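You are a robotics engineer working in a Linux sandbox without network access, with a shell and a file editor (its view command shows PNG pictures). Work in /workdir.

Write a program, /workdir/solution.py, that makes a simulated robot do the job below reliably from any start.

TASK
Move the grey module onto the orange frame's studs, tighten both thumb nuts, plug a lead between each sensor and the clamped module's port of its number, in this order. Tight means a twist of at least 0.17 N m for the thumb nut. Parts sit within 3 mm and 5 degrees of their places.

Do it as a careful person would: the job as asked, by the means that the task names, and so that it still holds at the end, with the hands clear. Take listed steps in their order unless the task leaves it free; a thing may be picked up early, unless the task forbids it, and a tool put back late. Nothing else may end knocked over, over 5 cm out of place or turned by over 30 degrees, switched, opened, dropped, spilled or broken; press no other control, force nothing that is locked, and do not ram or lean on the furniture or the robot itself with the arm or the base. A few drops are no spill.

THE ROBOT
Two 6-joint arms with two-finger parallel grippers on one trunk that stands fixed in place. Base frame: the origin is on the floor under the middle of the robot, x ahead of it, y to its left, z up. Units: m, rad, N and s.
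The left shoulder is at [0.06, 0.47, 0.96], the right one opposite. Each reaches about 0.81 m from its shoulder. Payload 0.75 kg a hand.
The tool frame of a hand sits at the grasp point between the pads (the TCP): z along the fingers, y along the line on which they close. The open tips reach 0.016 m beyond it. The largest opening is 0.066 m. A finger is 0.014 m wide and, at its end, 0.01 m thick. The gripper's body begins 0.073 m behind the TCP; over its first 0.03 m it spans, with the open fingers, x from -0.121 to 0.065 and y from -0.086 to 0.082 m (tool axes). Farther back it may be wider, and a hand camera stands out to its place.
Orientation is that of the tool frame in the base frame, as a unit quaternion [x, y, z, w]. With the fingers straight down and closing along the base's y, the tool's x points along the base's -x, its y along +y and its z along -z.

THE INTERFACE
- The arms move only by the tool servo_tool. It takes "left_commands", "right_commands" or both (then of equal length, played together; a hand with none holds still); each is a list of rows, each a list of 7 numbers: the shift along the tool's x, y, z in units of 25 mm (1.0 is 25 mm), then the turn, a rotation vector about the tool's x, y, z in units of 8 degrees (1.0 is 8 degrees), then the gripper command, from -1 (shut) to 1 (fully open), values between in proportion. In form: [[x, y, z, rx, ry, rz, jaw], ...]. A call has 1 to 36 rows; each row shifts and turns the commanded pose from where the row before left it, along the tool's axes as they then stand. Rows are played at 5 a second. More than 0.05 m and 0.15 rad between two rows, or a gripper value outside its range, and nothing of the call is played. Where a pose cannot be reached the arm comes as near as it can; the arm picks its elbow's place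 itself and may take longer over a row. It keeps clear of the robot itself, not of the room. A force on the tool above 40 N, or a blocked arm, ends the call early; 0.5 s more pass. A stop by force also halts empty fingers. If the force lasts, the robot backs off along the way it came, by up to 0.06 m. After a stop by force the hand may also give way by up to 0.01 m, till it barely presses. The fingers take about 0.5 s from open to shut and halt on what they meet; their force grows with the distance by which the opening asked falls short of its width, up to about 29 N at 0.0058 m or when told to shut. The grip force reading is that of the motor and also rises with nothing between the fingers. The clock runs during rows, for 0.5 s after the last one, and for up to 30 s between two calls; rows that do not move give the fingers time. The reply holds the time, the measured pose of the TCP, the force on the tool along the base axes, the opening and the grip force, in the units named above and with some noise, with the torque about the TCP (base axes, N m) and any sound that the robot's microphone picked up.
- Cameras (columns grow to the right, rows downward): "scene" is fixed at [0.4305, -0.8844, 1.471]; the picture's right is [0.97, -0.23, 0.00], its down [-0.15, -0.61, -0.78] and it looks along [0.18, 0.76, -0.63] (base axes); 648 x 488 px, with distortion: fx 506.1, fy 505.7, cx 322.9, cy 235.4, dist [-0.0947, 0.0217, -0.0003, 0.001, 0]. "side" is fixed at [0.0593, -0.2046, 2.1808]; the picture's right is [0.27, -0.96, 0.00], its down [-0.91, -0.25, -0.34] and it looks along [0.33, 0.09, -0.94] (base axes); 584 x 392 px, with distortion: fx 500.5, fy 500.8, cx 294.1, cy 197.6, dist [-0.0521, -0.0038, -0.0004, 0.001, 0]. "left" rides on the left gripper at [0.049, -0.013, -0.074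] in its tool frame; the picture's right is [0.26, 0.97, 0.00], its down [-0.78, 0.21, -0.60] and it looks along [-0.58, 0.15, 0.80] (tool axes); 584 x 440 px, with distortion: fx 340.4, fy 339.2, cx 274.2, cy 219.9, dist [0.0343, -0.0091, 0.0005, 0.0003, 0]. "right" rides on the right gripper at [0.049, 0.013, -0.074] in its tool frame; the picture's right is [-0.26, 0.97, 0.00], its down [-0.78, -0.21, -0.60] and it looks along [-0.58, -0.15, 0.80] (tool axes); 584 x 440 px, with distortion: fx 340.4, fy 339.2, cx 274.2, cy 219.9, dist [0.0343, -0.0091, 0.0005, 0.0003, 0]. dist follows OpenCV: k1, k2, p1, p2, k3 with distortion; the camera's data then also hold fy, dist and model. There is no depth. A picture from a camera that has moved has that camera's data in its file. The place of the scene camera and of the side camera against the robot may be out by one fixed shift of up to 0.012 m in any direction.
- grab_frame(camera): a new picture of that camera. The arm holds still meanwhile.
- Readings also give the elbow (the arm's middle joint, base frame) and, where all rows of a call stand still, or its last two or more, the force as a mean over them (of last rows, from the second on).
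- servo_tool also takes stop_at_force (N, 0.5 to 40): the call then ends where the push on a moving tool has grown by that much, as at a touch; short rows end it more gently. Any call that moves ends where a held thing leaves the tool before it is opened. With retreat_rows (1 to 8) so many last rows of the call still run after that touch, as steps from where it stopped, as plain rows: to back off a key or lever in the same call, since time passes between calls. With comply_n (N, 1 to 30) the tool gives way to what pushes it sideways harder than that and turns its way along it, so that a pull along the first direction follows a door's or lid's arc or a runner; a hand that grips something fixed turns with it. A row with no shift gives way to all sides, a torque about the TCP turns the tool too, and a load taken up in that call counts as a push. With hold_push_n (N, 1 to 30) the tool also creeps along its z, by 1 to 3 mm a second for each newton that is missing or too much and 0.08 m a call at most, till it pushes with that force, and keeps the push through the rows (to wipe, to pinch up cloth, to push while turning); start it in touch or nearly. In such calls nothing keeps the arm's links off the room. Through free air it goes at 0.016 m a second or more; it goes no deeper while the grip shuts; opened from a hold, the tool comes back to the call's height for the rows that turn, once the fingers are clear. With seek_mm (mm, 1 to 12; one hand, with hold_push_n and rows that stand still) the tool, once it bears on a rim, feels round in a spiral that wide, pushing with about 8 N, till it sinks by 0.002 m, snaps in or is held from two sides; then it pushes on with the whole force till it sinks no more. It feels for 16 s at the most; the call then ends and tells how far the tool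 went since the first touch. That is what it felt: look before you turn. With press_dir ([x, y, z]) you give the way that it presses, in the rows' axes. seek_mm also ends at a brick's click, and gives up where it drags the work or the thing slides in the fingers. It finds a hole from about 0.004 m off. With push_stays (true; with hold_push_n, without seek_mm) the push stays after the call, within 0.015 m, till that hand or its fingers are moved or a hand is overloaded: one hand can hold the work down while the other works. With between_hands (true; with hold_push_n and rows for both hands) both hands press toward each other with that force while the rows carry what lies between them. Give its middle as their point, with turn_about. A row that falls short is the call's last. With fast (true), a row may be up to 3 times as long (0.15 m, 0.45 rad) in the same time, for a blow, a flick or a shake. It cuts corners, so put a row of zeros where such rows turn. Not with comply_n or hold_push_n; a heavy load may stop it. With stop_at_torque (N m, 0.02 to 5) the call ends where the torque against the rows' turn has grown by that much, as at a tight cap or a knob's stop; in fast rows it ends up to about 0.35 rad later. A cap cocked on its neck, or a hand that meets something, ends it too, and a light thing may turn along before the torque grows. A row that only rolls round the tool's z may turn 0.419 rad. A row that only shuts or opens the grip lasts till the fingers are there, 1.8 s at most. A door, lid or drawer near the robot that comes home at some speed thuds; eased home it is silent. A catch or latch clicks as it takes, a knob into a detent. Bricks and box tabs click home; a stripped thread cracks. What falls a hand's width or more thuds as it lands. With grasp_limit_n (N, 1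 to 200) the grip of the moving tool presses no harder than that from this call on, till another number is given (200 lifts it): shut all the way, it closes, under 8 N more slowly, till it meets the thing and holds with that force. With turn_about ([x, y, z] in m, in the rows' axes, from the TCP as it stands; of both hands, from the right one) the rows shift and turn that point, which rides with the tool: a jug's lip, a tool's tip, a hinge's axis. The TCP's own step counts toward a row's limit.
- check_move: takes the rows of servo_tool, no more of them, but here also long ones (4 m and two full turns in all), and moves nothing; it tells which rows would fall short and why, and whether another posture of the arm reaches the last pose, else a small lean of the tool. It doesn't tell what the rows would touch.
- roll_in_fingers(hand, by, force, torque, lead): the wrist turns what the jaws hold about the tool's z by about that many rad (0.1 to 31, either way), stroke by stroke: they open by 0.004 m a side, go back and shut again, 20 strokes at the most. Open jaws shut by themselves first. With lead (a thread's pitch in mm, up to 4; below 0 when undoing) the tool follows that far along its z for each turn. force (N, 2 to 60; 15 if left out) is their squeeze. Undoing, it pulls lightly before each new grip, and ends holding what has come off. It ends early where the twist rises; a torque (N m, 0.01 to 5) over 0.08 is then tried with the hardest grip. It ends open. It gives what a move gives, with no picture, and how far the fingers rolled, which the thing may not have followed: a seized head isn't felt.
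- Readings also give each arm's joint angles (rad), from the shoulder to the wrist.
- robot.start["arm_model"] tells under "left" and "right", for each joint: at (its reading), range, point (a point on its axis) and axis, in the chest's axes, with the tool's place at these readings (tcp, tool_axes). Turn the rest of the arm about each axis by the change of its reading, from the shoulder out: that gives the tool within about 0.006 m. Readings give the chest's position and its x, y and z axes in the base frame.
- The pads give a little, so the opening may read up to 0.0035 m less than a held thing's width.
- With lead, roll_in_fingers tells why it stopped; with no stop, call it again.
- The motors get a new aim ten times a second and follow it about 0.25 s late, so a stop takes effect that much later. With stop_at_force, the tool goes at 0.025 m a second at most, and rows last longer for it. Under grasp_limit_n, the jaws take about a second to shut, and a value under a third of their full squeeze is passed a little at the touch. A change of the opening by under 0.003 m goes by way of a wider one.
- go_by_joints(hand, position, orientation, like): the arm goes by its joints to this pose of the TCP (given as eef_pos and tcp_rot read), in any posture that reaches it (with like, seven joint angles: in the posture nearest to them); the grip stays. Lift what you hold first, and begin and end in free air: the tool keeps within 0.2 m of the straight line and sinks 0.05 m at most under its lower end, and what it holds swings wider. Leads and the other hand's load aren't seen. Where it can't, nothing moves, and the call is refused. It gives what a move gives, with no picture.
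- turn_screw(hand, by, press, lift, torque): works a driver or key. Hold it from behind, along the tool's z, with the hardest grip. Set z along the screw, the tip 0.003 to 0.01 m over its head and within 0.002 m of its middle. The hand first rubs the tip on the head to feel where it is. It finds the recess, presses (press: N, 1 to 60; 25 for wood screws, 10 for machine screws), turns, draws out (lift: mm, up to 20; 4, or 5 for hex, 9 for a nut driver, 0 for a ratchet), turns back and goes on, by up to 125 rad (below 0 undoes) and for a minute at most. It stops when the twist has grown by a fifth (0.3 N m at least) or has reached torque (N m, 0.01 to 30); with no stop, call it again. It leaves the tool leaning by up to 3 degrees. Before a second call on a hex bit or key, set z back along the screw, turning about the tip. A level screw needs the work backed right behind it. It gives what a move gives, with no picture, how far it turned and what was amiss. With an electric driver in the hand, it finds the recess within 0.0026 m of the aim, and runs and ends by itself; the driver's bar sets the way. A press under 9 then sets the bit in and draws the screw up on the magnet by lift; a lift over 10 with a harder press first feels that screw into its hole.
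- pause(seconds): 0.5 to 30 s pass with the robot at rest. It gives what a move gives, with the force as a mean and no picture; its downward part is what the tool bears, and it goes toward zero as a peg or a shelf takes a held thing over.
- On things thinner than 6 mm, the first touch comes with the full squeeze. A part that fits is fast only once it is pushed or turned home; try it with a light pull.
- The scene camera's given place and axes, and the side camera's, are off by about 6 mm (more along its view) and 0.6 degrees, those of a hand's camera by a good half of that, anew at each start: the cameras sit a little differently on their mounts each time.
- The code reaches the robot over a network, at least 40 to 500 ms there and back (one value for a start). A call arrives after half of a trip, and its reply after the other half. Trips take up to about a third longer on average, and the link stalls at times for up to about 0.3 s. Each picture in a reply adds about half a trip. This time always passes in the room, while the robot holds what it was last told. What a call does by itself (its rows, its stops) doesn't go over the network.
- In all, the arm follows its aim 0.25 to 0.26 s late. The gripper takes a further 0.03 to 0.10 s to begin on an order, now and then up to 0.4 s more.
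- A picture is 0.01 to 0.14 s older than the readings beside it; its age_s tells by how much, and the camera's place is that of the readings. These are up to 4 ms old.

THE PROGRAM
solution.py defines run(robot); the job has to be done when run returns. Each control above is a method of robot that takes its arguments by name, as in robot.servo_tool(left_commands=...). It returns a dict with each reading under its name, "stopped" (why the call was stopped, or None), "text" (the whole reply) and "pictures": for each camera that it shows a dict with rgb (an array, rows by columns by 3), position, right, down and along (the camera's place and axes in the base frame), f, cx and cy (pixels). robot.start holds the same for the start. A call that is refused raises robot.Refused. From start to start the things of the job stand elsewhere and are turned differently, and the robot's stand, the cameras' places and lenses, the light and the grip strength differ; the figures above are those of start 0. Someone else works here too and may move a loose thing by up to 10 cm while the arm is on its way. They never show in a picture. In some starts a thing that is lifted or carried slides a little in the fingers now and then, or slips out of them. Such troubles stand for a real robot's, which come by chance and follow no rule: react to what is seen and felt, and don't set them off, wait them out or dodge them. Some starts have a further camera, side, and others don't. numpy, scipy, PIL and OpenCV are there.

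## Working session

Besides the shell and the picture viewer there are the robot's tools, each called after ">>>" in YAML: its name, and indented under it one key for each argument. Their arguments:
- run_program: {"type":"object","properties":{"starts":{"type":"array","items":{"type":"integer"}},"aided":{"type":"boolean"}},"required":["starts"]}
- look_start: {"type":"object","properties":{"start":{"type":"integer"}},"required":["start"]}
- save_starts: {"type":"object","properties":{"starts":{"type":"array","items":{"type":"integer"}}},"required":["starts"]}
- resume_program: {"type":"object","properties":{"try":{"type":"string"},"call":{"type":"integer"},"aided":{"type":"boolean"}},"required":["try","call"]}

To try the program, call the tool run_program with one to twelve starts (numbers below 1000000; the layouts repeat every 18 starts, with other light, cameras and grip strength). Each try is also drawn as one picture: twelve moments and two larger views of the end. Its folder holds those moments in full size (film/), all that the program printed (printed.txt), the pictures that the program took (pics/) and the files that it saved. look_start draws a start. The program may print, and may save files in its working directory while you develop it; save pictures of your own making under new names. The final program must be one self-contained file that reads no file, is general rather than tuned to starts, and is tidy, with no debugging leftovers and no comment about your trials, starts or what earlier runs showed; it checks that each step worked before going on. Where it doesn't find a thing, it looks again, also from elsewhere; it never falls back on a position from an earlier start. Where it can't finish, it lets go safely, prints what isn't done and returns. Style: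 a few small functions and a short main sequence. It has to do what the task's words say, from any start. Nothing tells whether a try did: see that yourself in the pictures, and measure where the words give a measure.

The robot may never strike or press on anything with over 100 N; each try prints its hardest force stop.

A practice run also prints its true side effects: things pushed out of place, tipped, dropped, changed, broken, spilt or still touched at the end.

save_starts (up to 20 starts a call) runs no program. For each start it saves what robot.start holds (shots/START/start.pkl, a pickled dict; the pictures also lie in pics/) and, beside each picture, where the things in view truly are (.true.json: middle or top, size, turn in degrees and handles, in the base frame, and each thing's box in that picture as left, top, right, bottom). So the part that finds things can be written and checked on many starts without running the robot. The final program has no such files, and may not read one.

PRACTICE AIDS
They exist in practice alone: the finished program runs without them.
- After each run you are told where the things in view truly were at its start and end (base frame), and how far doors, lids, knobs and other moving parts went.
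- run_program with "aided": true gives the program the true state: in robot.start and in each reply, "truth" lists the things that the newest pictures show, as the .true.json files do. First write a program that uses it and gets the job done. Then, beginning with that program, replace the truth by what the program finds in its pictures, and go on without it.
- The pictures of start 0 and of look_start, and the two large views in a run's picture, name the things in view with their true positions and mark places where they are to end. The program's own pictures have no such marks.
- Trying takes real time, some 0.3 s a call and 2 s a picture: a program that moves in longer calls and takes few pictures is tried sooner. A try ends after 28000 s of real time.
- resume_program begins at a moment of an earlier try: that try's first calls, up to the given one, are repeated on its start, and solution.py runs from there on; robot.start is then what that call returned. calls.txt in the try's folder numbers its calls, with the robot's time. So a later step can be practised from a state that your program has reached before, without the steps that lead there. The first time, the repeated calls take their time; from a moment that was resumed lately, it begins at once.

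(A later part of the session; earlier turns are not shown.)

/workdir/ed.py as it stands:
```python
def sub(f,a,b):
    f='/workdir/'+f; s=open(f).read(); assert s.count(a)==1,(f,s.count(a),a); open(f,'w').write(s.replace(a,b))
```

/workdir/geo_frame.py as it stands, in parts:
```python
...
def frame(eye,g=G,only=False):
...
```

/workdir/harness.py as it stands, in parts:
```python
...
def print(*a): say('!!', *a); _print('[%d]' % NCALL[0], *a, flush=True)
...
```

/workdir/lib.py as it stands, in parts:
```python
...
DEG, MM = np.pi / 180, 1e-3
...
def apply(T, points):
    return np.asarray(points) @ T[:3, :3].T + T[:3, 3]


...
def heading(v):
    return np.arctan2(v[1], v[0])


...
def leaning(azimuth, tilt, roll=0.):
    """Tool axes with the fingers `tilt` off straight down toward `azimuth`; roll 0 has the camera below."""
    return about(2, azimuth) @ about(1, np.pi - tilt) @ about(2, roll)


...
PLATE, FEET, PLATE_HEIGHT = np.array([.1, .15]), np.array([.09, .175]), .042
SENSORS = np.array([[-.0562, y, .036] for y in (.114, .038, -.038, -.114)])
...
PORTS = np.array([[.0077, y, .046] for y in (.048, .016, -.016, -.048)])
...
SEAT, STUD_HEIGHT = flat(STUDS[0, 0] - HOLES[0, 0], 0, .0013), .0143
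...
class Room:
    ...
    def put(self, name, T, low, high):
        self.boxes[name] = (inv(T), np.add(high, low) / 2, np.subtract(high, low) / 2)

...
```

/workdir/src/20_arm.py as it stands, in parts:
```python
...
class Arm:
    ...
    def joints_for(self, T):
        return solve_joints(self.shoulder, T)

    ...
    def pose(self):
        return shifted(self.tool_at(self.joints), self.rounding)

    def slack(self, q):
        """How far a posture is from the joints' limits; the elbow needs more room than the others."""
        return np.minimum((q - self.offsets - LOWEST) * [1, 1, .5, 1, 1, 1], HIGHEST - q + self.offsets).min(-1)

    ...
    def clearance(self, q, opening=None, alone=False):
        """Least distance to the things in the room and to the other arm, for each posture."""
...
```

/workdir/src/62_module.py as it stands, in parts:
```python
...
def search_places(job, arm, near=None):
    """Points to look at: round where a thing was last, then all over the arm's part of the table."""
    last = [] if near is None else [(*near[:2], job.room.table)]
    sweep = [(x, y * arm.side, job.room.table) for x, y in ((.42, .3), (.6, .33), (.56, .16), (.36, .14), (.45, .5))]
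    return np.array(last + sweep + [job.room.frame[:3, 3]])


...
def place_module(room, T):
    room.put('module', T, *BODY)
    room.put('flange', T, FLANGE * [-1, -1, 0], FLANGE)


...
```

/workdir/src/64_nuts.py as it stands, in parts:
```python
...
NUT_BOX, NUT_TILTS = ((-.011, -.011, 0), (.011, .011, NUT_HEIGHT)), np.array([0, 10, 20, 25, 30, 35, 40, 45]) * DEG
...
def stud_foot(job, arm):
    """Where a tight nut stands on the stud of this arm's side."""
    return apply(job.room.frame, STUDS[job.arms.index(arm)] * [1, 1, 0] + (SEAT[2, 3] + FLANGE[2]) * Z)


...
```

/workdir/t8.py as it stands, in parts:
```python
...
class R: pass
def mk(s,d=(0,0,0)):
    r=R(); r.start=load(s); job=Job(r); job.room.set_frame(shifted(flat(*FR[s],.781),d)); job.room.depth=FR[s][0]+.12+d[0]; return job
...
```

View /workdir/v/a.png

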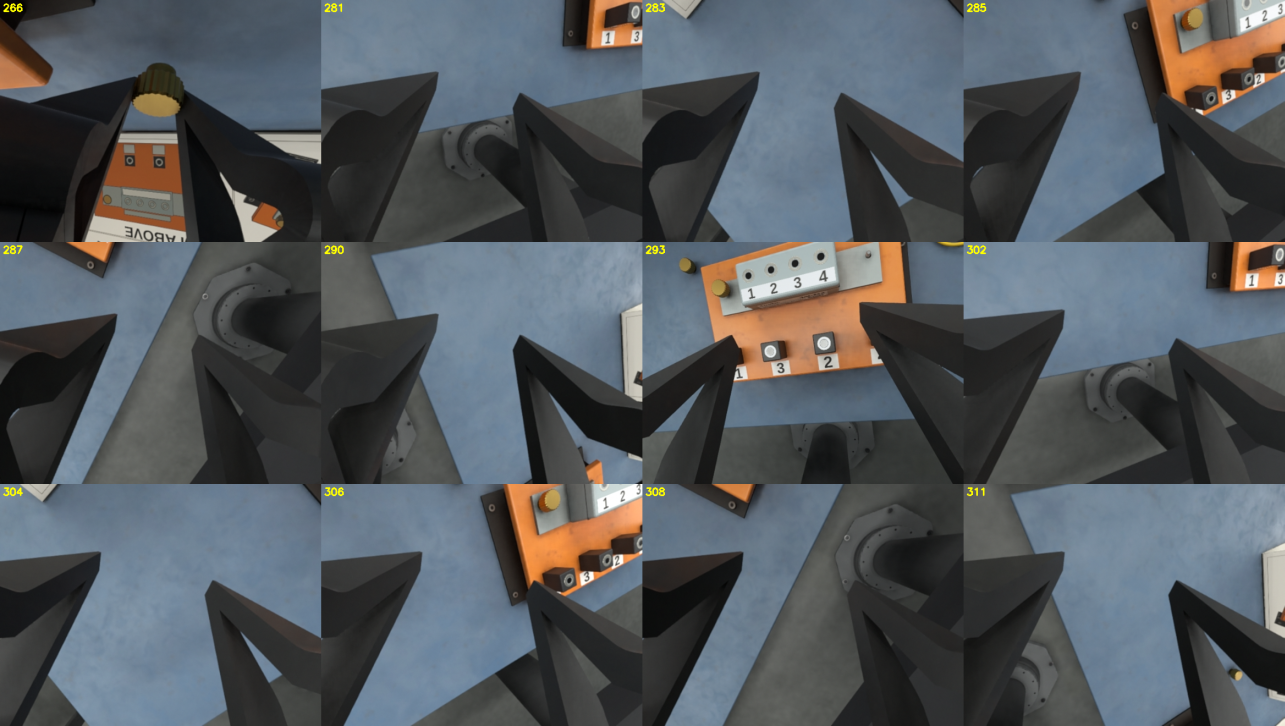

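```bash
cd /workdir && python3 - <<'E'
from ed import sub
sub('src/62_module.py',"""    sweep = [(x, y * arm.side, job.room.table) for x, y in ((.42, .3), (.6, .33), (.56, .16), (.36, .14), (.45, .5))]
    return np.array(last + sweep + [job.room.frame[:3, 3]])""","""    around = ((-.04, .3), (.1, .3), (.14, .15), (.08, .48), (-.1, .16), (-.08, .48), (0, 0))
    return np.array(last + [job.room.frame[:3, 3] + (x, y * arm.side, -PLATE_HEIGHT) for x, y in around])""")
E
cat > t18.py <<'E'
from t8 import *
SENS={1:0,3:1,2:2,4:3}
def sockets(job,n): F=job.room.frame; return apply(F,SENSORS[SENS[n]]), apply(F@SEAT,PORTS[n-1])
def options(job,arm,p,alpha,along):
    az=heading(p-arm.shoulder)+np.arange(-80,81,4)*DEG; best=(-99,0,0)
    qs=np.array([[arm.joints_for(pose(R:=leaning(a,alpha),p+(along-.009+l)*Z-R@[.0027,0,.007])) for a in az] for l in (0,.03)])
    ok=(arm.slack(qs).min(0)>.05)&(np.abs(qs[0]-qs[1]).max(1)<.6)&(qs[...,2].min(0)>.62)
    c=arm.clearance(qs[0],.022,True)
    c=np.where(ok,c,-.099); k=c.argmax()
    return c[k]*1000,az[k]/DEG
import sys
for alpha,along in ((68,.035),(62,.035),(56,.035)):
  print('alpha',alpha)
  for s in (9,0,2,3,4,5,8,11):
    res=[]
    for plan in ('4l3l2l1l','4r3l2l1l','1r2r3r4r','3r4r2l1l','2r1l3r4r','3l4r2l1l','2l1l3r4r','2r3r4r1l'):
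        job=mk(s,(.006,0,-.003)); place_module(job.room,job.room.frame@SEAT); worst=[]
        for a in job.arms: job.room.put(('stud',a.hand),pose(p=stud_foot(job,a)),*NUT_BOX)
        for k in range(0,8,2):
            n=int(plan[k]); arm=job.left if plan[k+1]=='l' else job.right
            for j,p in enumerate(sockets(job,n)[::-1]):
                worst.append(options(job,arm,p,alpha*DEG,along)[0])
                job.room.put(('plug',n,j),pose(p=p),(-.0065,-.0065,0),(.0065,.0065,.036)); job.room.put(('boot',n,j),pose(p=p),(-.003,-.003,0),(.003,.003,.06))
        res.append('%s %3d'%(plan,min(worst)))
    print('%2d'%s,' '.join(res))
E
python3 t18.py
```

```text
alpha 68
 9 4l3l2l1l  13 4r3l2l1l  13 1r2r3r4r  13 3r4r2l1l  15 2r1l3r4r  15 3l4r2l1l  15 2l1l3r4r  15 2r3r4r1l  15
 0 4l3l2l1l -99 4r3l2l1l  10 1r2r3r4r  13 3r4r2l1l  12 2r1l3r4r  14 3l4r2l1l  12 2l1l3r4r  14 2r3r4r1l  14
 2 4l3l2l1l  16 4r3l2l1l  16 1r2r3r4r  13 3r4r2l1l  17 2r1l3r4r  17 3l4r2l1l  16 2l1l3r4r  17 2r3r4r1l  17
 3 4l3l2l1l -99 4r3l2l1l -99 1r2r3r4r  16 3r4r2l1l  13 2r1l3r4r  15 3l4r2l1l -99 2l1l3r4r  15 2r3r4r1l  15
 4 4l3l2l1l  16 4r3l2l1l  16 1r2r3r4r  16 3r4r2l1l  17 2r1l3r4r  17 3l4r2l1l  17 2l1l3r4r  17 2r3r4r1l  17
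 5 4l3l2l1l  16 4r3l2l1l  16 1r2r3r4r  16 3r4r2l1l  17 2r1l3r4r  17 3l4r2l1l  16 2l1l3r4r  17 2r3r4r1l  17
 8 4l3l2l1l  14 4r3l2l1l  14 1r2r3r4r  16 3r4r2l1l  17 2r1l3r4r  17 3l4r2l1l  15 2l1l3r4r  17 2r3r4r1l  17
11 4l3l2l1l  16 4r3l2l1l  16 1r2r3r4r  16 3r4r2l1l  17 2r1l3r4r  16 3l4r2l1l  17 2l1l3r4r  17 2r3r4r1l  16
alpha 62
 9 4l3l2l1l  13 4r3l2l1l  13 1r2r3r4r  13 3r4r2l1l  15 2r1l3r4r  15 3l4r2l1l  15 2l1l3r4r  15 2r3r4r1l  15
 0 4l3l2l1l -99 4r3l2l1l   9 1r2r3r4r  16 3r4r2l1l  12 2r1l3r4r  14 3l4r2l1l  12 2l1l3r4r  14 2r3r4r1l  14
 2 4l3l2l1l  17 4r3l2l1l  17 1r2r3r4r  16 3r4r2l1l  17 2r1l3r4r  17 3l4r2l1l  17 2l1l3r4r  17 2r3r4r1l  17
 3 4l3l2l1l -99 4r3l2l1l -99 1r2r3r4r  17 3r4r2l1l  13 2r1l3r4r  16 3l4r2l1l -99 2l1l3r4r  16 2r3r4r1l  16
 4 4l3l2l1l  17 4r3l2l1l  17 1r2r3r4r  17 3r4r2l1l  17 2r1l3r4r  17 3l4r2l1l  17 2l1l3r4r  17 2r3r4r1l  17
 5 4l3l2l1l  17 4r3l2l1l  17 1r2r3r4r  17 3r4r2l1l  17 2r1l3r4r  17 3l4r2l1l  17 2l1l3r4r  17 2r3r4r1l  17
 8 4l3l2l1l  16 4r3l2l1l  16 1r2r3r4r  17 3r4r2l1l  17 2r1l3r4r  17 3l4r2l1l  17 2l1l3r4r  17 2r3r4r1l  17
11 4l3l2l1l  17 4r3l2l1l  17 1r2r3r4r  17 3r4r2l1l  17 2r1l3r4r  17 3l4r2l1l  17 2l1l3r4r  17 2r3r4r1l  17
alpha 56
 9 4l3l2l1l  12 4r3l2l1l  12 1r2r3r4r  12 3r4r2l1l  15 2r1l3r4r  15 3l4r2l1l  15 2l1l3r4r  15 2r3r4r1l  15
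 0 4l3l2l1l -99 4r3l2l1l -99 1r2r3r4r  16 3r4r2l1l  12 2r1l3r4r  13 3l4r2l1l -99 2l1l3r4r  13 2r3r4r1l  13
 2 4l3l2l1l  17 4r3l2l1l  17 1r2r3r4r  15 3r4r2l1l  17 2r1l3r4r  17 3l4r2l1l  17 2l1l3r4r  17 2r3r4r1l  17
 3 4l3l2l1l -99 4r3l2l1l -99 1r2r3r4r  17 3r4r2l1l  11 2r1l3r4r  15 3l4r2l1l -99 2l1l3r4r  15 2r3r4r1l  15
 4 4l3l2l1l  17 4r3l2l1l  17 1r2r3r4r  17 3r4r2l1l  17 2r1l3r4r  17 3l4r2l1l  17 2l1l3r4r  17 2r3r4r1l  17
 5 4l3l2l1l  17 4r3l2l1l  17 1r2r3r4r  17 3r4r2l1l  17 2r1l3r4r  17 3l4r2l1l  17 2l1l3r4r  17 2r3r4r1l  17
 8 4l3l2l1l  15 4r3l2l1l  15 1r2r3r4r  17 3r4r2l1l  17 2r1l3r4r  17 3l4r2l1l  17 2l1l3r4r  17 2r3r4r1l  17
11 4l3l2l1l  17 4r3l2l1l  17 1r2r3r4r  17 3r4r2l1l  17 2r1l3r4r  17 3l4r2l1l  17 2l1l3r4r  17 2r3r4r1l  17
```

```bash
cd /workdir && ls && wc -l src/*.py
```

```text
__pycache__
ba.py
build.py
dev.py
e1.py
e10.py
e11.py
e12.py
e2.py
e3.py
e4.py
e5.py
e6.py
e7.py
e8.py
e9.py
ed.py
geo_fing.py
geo_frame.py
geo_mod.py
harness.py
kin.py
lib.py
off.py
pics
runs
shots
solution.py
src
start0
t1.py
t10.py
t11.py
t12.py
t13.py
t14.py
t15.py
t16.py
t17.py
t18.py
t2.py
t3.py
t4.py
t5.py
t6.py
t7.py
t8.py
t9.py
tools.py
v
vis.py
  104 src/10_math.py
  251 src/20_arm.py
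  172 src/30_see.py
  111 src/40_parts.py
  159 src/50_sight.py
   62 src/55_find.py
   64 src/60_job.py
   64 src/61_fit_in.py
  165 src/62_module.py
  227 src/64_nuts.py
   27 src/90_main.py
 1406 total
```

```bash
cd /workdir && cat src/00*.py src/10_math.py src/20_arm.py
```

```text
"""Mounts the module on the frame, tightens both thumb nuts and plugs in the four sensor leads."""
import itertools

import cv2
import numpy as np
from scipy.spatial.transform import Rotation

# ---------------------------------------------------------------- poses (4 x 4 matrices; m, rad)

X, Y, Z = np.eye(3)
DEG, MM = np.pi / 180, 1e-3
inv, norm = np.linalg.inv, np.linalg.norm


class Trouble(Exception):
    """A step did not work; the text says which."""


def rot(vector):
    return Rotation.from_rotvec(vector).as_matrix()


def rotvec(R):
    return Rotation.from_matrix(R).as_rotvec()


def about(axis, angle):
    """Rotation about base axis 0, 1 or 2; the angle may be an array."""
    R = np.zeros(np.shape(angle) + (3, 3))
    i, j = (axis + 1) % 3, (axis + 2) % 3
    R[..., axis, axis] = 1
    R[..., i, i] = R[..., j, j] = np.cos(angle)
    R[..., j, i] = np.sin(angle)
    R[..., i, j] = -R[..., j, i]
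    return R


def pose(R=np.eye(3), p=(0, 0, 0)):
    T = np.eye(4)
    T[:3, :3], T[:3, 3] = R, p
    return T


def flat(x, y, z, yaw=0.):
    return pose(about(2, yaw), (x, y, z))


def shifted(T, shift):
    return pose(T[:3, :3], T[:3, 3] + shift)


def nudged(T, step):
    """T shifted by step[:3] and turned by step[3:] about its own origin."""
    return pose(rot(step[3:]) @ T[:3, :3], T[:3, 3] + step[:3])


def gap(A, B):
    """The step that takes B to A."""
    return np.r_[A[:3, 3] - B[:3, 3], rotvec(A[:3, :3] @ B[:3, :3].T)]


def apply(T, points):
    return np.asarray(points) @ T[:3, :3].T + T[:3, 3]


def unit(v):
    return np.asarray(v, float) / norm(v)


def wrap(angle):
    return (angle + np.pi) % (2 * np.pi) - np.pi


def heading(v):
    return np.arctan2(v[1], v[0])


def between(a, b):
    return np.arccos(np.clip(unit(a) @ unit(b), -1, 1))


def axes_along(z, toward=X):
    """Axes with this z, and x as near as it can be to `toward`."""
    z = unit(z)
    y = np.cross(z, toward)
    y = unit(y if norm(y) > 1e-6 else np.cross(z, Y))
    return np.c_[np.cross(y, z), y, z]


def leaning(azimuth, tilt, roll=0.):
    """Tool axes with the fingers `tilt` off straight down toward `azimuth`; roll 0 has the camera below."""
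    return about(2, azimuth) @ about(1, np.pi - tilt) @ about(2, roll)


def spread(shift, turn):
    """Covariance of a pose from its standard deviations (one or three of each)."""
    return np.diag(np.r_[np.broadcast_to(shift, 3), np.broadcast_to(turn, 3)] ** 2)


def carried(covariance, A, point):
    """A covariance given in the axes of pose A, as that of a point which rides along (base axes)."""
    L = np.kron(np.eye(2), A[:3, :3])
    L[:3, 3:] = np.cross(A[:3, :3].T, point - A[:3, 3]).T
    return L @ covariance @ L.T


# ---------------------------------------------------------------- the arms

SIDE = {'left': 1, 'right': -1}
UPPER_ARM, FOREARM, HAND, CROOK = np.hypot(.3, .06), .3, .1997, np.arctan2(.06, .3)
# The wrist is kept bent one way and the elbow off straight, where rows can be followed.
LOWEST = np.array([-2.9, -1.7, .47, -2.95, .24, -2.95])
HIGHEST = np.array([2.9, 1.215, 2.8, 2.95, 2.12, 2.95])
STIFFNESS = np.array([80., 240, 220, 55, 70, 25])
WIDEST = .066


def chain(shoulder, q):
    """Elbow, wrist, TCP and tool axes; q may hold many postures."""
    q = np.asarray(q)
    base = about(2, q[..., 0])
    elbow = shoulder + (base @ about(1, q[..., 1] + CROOK))[..., 2] * UPPER_ARM
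    R = base @ about(1, q[..., 1] + q[..., 2])
    wrist = elbow + R[..., 2] * FOREARM
    R = R @ about(2, q[..., 3]) @ about(1, q[..., 4]) @ about(2, q[..., 5])
    return elbow, wrist, wrist + R[..., 2] * HAND, R


def solve_joints(shoulder, T):
    """Joint angles for a tool pose, as near as the arm's length allows."""
    w = T[:3, 3] - T[:3, 2] * HAND - shoulder
    bend = np.arccos(np.clip((w @ w - UPPER_ARM ** 2 - FOREARM ** 2) / (2 * UPPER_ARM * FOREARM), -1, 1))
    lift = np.arctan2(norm(w[:2]), w[2]) - np.arctan2(FOREARM * np.sin(bend), UPPER_ARM + FOREARM * np.cos(bend))
    M = (about(2, heading(w)) @ about(1, lift + bend)).T @ T[:3, :3]
    return np.array([heading(w), lift - CROOK, bend + CROOK, np.arctan2(M[1, 2], M[0, 2]),
                     np.arccos(np.clip(M[2, 2], -1, 1)), np.arctan2(M[2, 1], -M[2, 0])])


def hand_balls(side, opening):
    """Balls (x, y, z, radius; tool axes) that cover the fingers, the gripper and its cameras."""
    balls = []
    for s in (1, -1):
        for x, y, z, r in ((2, 4, 10, 6), (1, 6, 0, 8), (5, 8, -13, 9), (-5, 8, -13, 9), (7, 12, -30, 12),
                           (-10, 12, -30, 12), (5, 18, -52, 20), (-10, 18, -52, 20)):
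            balls.append((x, s * (opening / 2 / MM + y), z, r))
    balls += [(x, y, -93, 20) for x in (-12, 12) for y in (-66, -33, 0, 33, 66)]
    balls += [(47, y - 13 * side, z, 18) for y in (-12, 12) for z in (-91, -112)]
    balls += [(x, y, z, 24) for x, z in ((-50, -110), (-75, -100), (-97, -97), (-97, -125)) for y in (-10, 10)]
    balls += [(0, 0, z, 45) for z in (-130, -165, -200)]
    return np.array(balls) * MM


class Arm:
    """One arm. Its poses are true ones: the readings corrected by the joints' measured offsets."""

    def __init__(self, robot, hand, room):
        self.robot, self.hand, self.room, self.side = robot, hand, room, SIDE[hand]
        self.shoulder = np.array(robot.start['chest position']) + [.06, .47 * self.side, 0]
        self.offsets, self.strain, self.lens = np.zeros(6), np.zeros(6), None
        self.opening, self.held, self.load, self.taken_at, self.other = WIDEST, 0., np.zeros((0, 4)), None, None
        self.note(robot.start)
        self.aim = self.reading - self.friction(self.reading)[0]

    def note(self, reply):
        mirror = np.array([-self.side, 1, 1, -self.side, 1, -self.side])
        self.reading = np.delete(reply[self.hand + '_joint angles'], 2) * mirror
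        self.rounding = reply[self.hand + '_eef_pos'] - self.tool_at(self.reading)[:3, 3]
        self.width = reply[self.hand + '_gripper_width']
        self.force = np.array(reply[self.hand + '_force'])

    def tool_at(self, q):
        return pose(*chain(self.shoulder, q)[:1:-1])

    def joints_for(self, T):
        return solve_joints(self.shoulder, T)

    @property
    def joints(self):
        return self.reading + self.offsets

    @property
    def pose(self):
        return shifted(self.tool_at(self.joints), self.rounding)

    def slack(self, q):
        """How far a posture is from the joints' limits; the elbow needs more room than the others."""
        return np.minimum((q - self.offsets - LOWEST) * [1, 1, .5, 1, 1, 1], HIGHEST - q + self.offsets).min(-1)

    def jacobian(self, q, point):
        """How a point of the tool shifts, and the tool turns, with each joint."""
        at = pose(p=point)
        return np.array([gap(self.tool_at(q + 1e-5 * e) @ at, self.tool_at(q) @ at) for e in np.eye(6)]).T / 1e-5

    def friction(self, q):
        """How far each joint sags under its aim, and half the band in which it sticks."""
        reach = norm((self.tool_at(q)[:3, 3] - self.shoulder)[:2])
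        return (np.array([0, 2.71 * reach - .23, .46, 0, .2, 0]) * DEG,
                np.array([.22, .36 + .7 * reach, .5, .15, .14, .3]) * DEG)

    # -- keeping clear

    def balls(self, q, opening=None):
        """Centres and radii of the balls that cover the arm in these postures: as it is, or empty with this opening."""
        elbow, wrist, tcp, R = chain(self.shoulder, np.atleast_2d(q))
        hand = np.vstack([hand_balls(self.side, self.width), self.load]) if opening is None else hand_balls(self.side, opening)
        links = [elbow + (wrist - elbow) * t for t in np.linspace(0, .85, 6)]
        centres = np.concatenate([tcp[:, None] + hand[:, :3] @ R.swapaxes(1, 2), np.stack(links, 1)], 1)
        return centres, np.r_[hand[:, 3], [.045] * len(links)]

    def clearance(self, q, opening=None, alone=False):
        """Least distance to the things in the room and to the other arm, for each posture."""
        centres, radii = self.balls(q, opening)
        free = (self.room.distance(centres) - radii).min(1)
        if alone:
            return free
        others, sizes = self.other.balls(self.other.joints)
        apart = norm(centres[:, :, None] - others[0], axis=-1) - radii[:, None] - sizes
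        return np.minimum(free, apart.min((1, 2)))

    def route(self, goal, margin=.025):
        """Postures that lead to the goal with room to spare, over a stop between if need be."""
        start, rng = self.joints, np.random.default_rng(0)
        ends = np.minimum(self.clearance([start, goal]) - 2 * MM, margin)

        def passable(a, b):
            qs = np.linspace(a, b, 3 + int(np.abs(b - a).max() / .05))
            away = [norm(self.balls(qs)[0] - self.balls(end)[0], axis=2).max(1) for end in (start, goal)]
            needed = np.minimum(margin, np.minimum(ends[0] + .15 * away[0], ends[1] + .15 * away[1]))
            return (self.clearance(qs) >= needed - 1e-6).all()

        def raised(q, lift, back):
            T = self.tool_at(q)
            return self.joints_for(shifted(T, lift * Z + back * unit((self.shoulder - T[:3, 3]) * [1, 1, 0])))

        options = [[]] + [[raised(start, h, b), raised(goal, h, b)] for h in (.04, .09, .16) for b in (0, .06)]
        options += [[raised(start, *rng.uniform(0, .2, 2)),
                     raised(start + rng.uniform(size=6) * (goal - start), *rng.uniform([.05, 0], [.3, .25])),
                     raised(goal, *rng.uniform(0, .2, 2))] for _ in range(60)]
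        for stops in options:
            stops = [start, *(np.clip(q, LOWEST + self.offsets, HIGHEST + self.offsets) for q in stops), goal]
            if all(passable(a, b) for a, b in zip(stops, stops[1:])):
                return stops[1:]
        raise Trouble('the %s arm finds no free way' % self.hand)

    # -- moving

    def call(self, name, **arguments):
        reply = getattr(self.robot, name)(**arguments)
        self.note(reply)
        self.other.note(reply)
        return reply

    def rows_to(self, aims):
        """Rows that take the commanded pose through these aims (joint angles as read)."""
        rows, jaw = [], float(np.clip(2 * self.opening / WIDEST - 1, -1, 1))
        for aim in aims:
            step = gap(self.tool_at(aim), self.tool_at(self.aim))
            for q in np.linspace(self.aim, aim, 2 + int(max(norm(step[:3]) / .045, norm(step[3:]) / .135)))[1:]:
                D = inv(self.tool_at(self.aim)) @ self.tool_at(q)
                rows.append(np.r_[D[:3, 3] / .025, rotvec(D[:3, :3]) / (8 * DEG), jaw].round(5).tolist())
                self.aim = q
        return rows

    def play(self, aims, **options):
        rows = self.rows_to(aims)
        for first in range(0, len(rows), 36):
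            reply = self.call('servo_tool', **{self.hand + '_commands': rows[first:first + 36]}, **options)
            reply['short'] = bool(reply['stopped']) or 'out of reach' in reply['text']
            if reply['short']:
                self.aim, self.strain = self.reading - self.friction(self.reading)[0], np.zeros(6)
                break
        if self.width < self.held - min(.004, self.held / 2):
            self.carry()
            raise Trouble('a part slipped out of the %s hand' % self.hand)
        return reply

    def follow(self, stops, pace=1., push=None, **options):
        """Runs through these postures, with each moving joint aimed past its friction.

        With push (a point of the tool, force and torque) the soft joints are strained so that it bears on so."""
        path = [self.joints]
        for q in stops:
            step, swing = gap(self.tool_at(q), self.tool_at(path[-1])), np.abs(q - path[-1])
            rows = max(norm(step[:3]) / .03, swing[:3].sum() / .08, swing[3:].sum() / .12) / pace
            path += list(np.linspace(path[-1], q, 2 + int(rows))[1:])
        lead, aims = self.aim - self.strain - self.reading + self.friction(self.reading)[0], []
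        for before, q in zip(path, path[1:]):
            sag, band = self.friction(q)
            lead = np.clip(lead * (q != before) + 12 * (q - before), -band, band)
            self.strain = self.jacobian(q, push[0]).T @ np.r_[push[1], push[2]] / STIFFNESS if push else np.zeros(6)
            aims.append(q - self.offsets - sag + lead + self.strain)
        reply = self.play(aims, **options)
        if not push and not reply['short']:
            trust = 1 if len(path) > 3 else .6
            self.aim = self.aim + trust * (self.reading - self.friction(self.reading)[0] + lead - self.aim)
        return reply

    def grip(self, opening, **options):
        if opening:
            self.carry()
        self.opening = opening
        return self.play([self.aim], **options)

    def carry(self, balls=np.zeros((0, 4)), grip=np.eye(4)):
        """Notes what the hand holds, as balls in the part's axes; `grip` is the tool's pose in those axes."""
        self.load, self.held = np.c_[apply(inv(grip), balls[:, :3]), balls[:, 3]], self.width * (len(balls) > 0)
        self.taken_at = self.pose

    def insist(self, stops, what, **options):
        reply = self.follow(stops, **options)
        if reply['short']:
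            raise Trouble('the %s arm was held up on its way %s' % (self.hand, what))

    def move(self, T, pace=1.):
        """Goes to a pose round whatever is in the way."""
        goal = self.joints_for(T)
        if self.follow(self.route(goal), pace)['short']:
            self.insist(self.route(goal), 'to a pose', pace=pace / 2)

    def straight(self, T, start=None):
        """Postures along the straight line to a pose."""
        start = self.pose if start is None else start
        step = gap(T, start)
        count = 1 + int(max(norm(step[:3]) / .015, norm(step[3:]) / .06))
        return np.array([self.joints_for(nudged(start, step * k / count)) for k in range(1, count + 1)])

    def slide(self, T, pace=.5, **options):
        """Goes straight to a pose."""
        stops = self.straight(T)
        if np.abs(np.diff(np.vstack([self.joints, stops]), axis=0)).max() > .7:
            raise Trouble('the %s wrist cannot follow a straight line' % self.hand)
        return self.follow(stops, pace, **options)

    def settle(self, T, point=(0, 0, 0), within=1.2 * MM, tries=6):
        """Works a point of the tool onto its place; each joint that is near enough is left alone."""
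        for _ in range(tries):
            now = self.pose
            miss, askew = apply(T, point) - apply(now, point), norm(gap(T, now)[3:]) > .8 * DEG
            if norm(miss) < within and not askew:
                break
            step = self.joints_for(T if askew else shifted(now, miss)) - self.joints_for(now)
            if not askew:
                J = self.jacobian(self.joints, point)[:3, :3]
                step[:3], step[3:] = np.linalg.solve(J.T @ J + 1e-3 * np.eye(3), J.T @ miss), 0
                step[:3] *= norm(J, axis=0) * np.abs(step[:3]) > within / 2
            self.follow([self.joints + step])
        if norm(apply(T, point) - apply(self.pose, point)) > within * 1.5: say('UNSETTLED', self.hand, (apply(T, point) - apply(self.pose, point)) * 1000, within, tries)  #DEV
        return norm(apply(T, point) - apply(self.pose, point))

    def press(self, T, point, force, torque=(0, 0, 0), pace=.25, **options):
        """Aims at a pose in contact; each joint that is near enough is left alone."""
        stops = self.straight(T)
        idle = (norm(self.jacobian(self.joints, point)[:3], axis=0) + .1) * np.abs(stops - self.joints).max(0) < .5 * MM
        stops[:, idle] = self.joints[idle]
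        return self.follow(stops, pace, (point, force, torque), **options)cat: 'src/00*.py': No such file or directory
```

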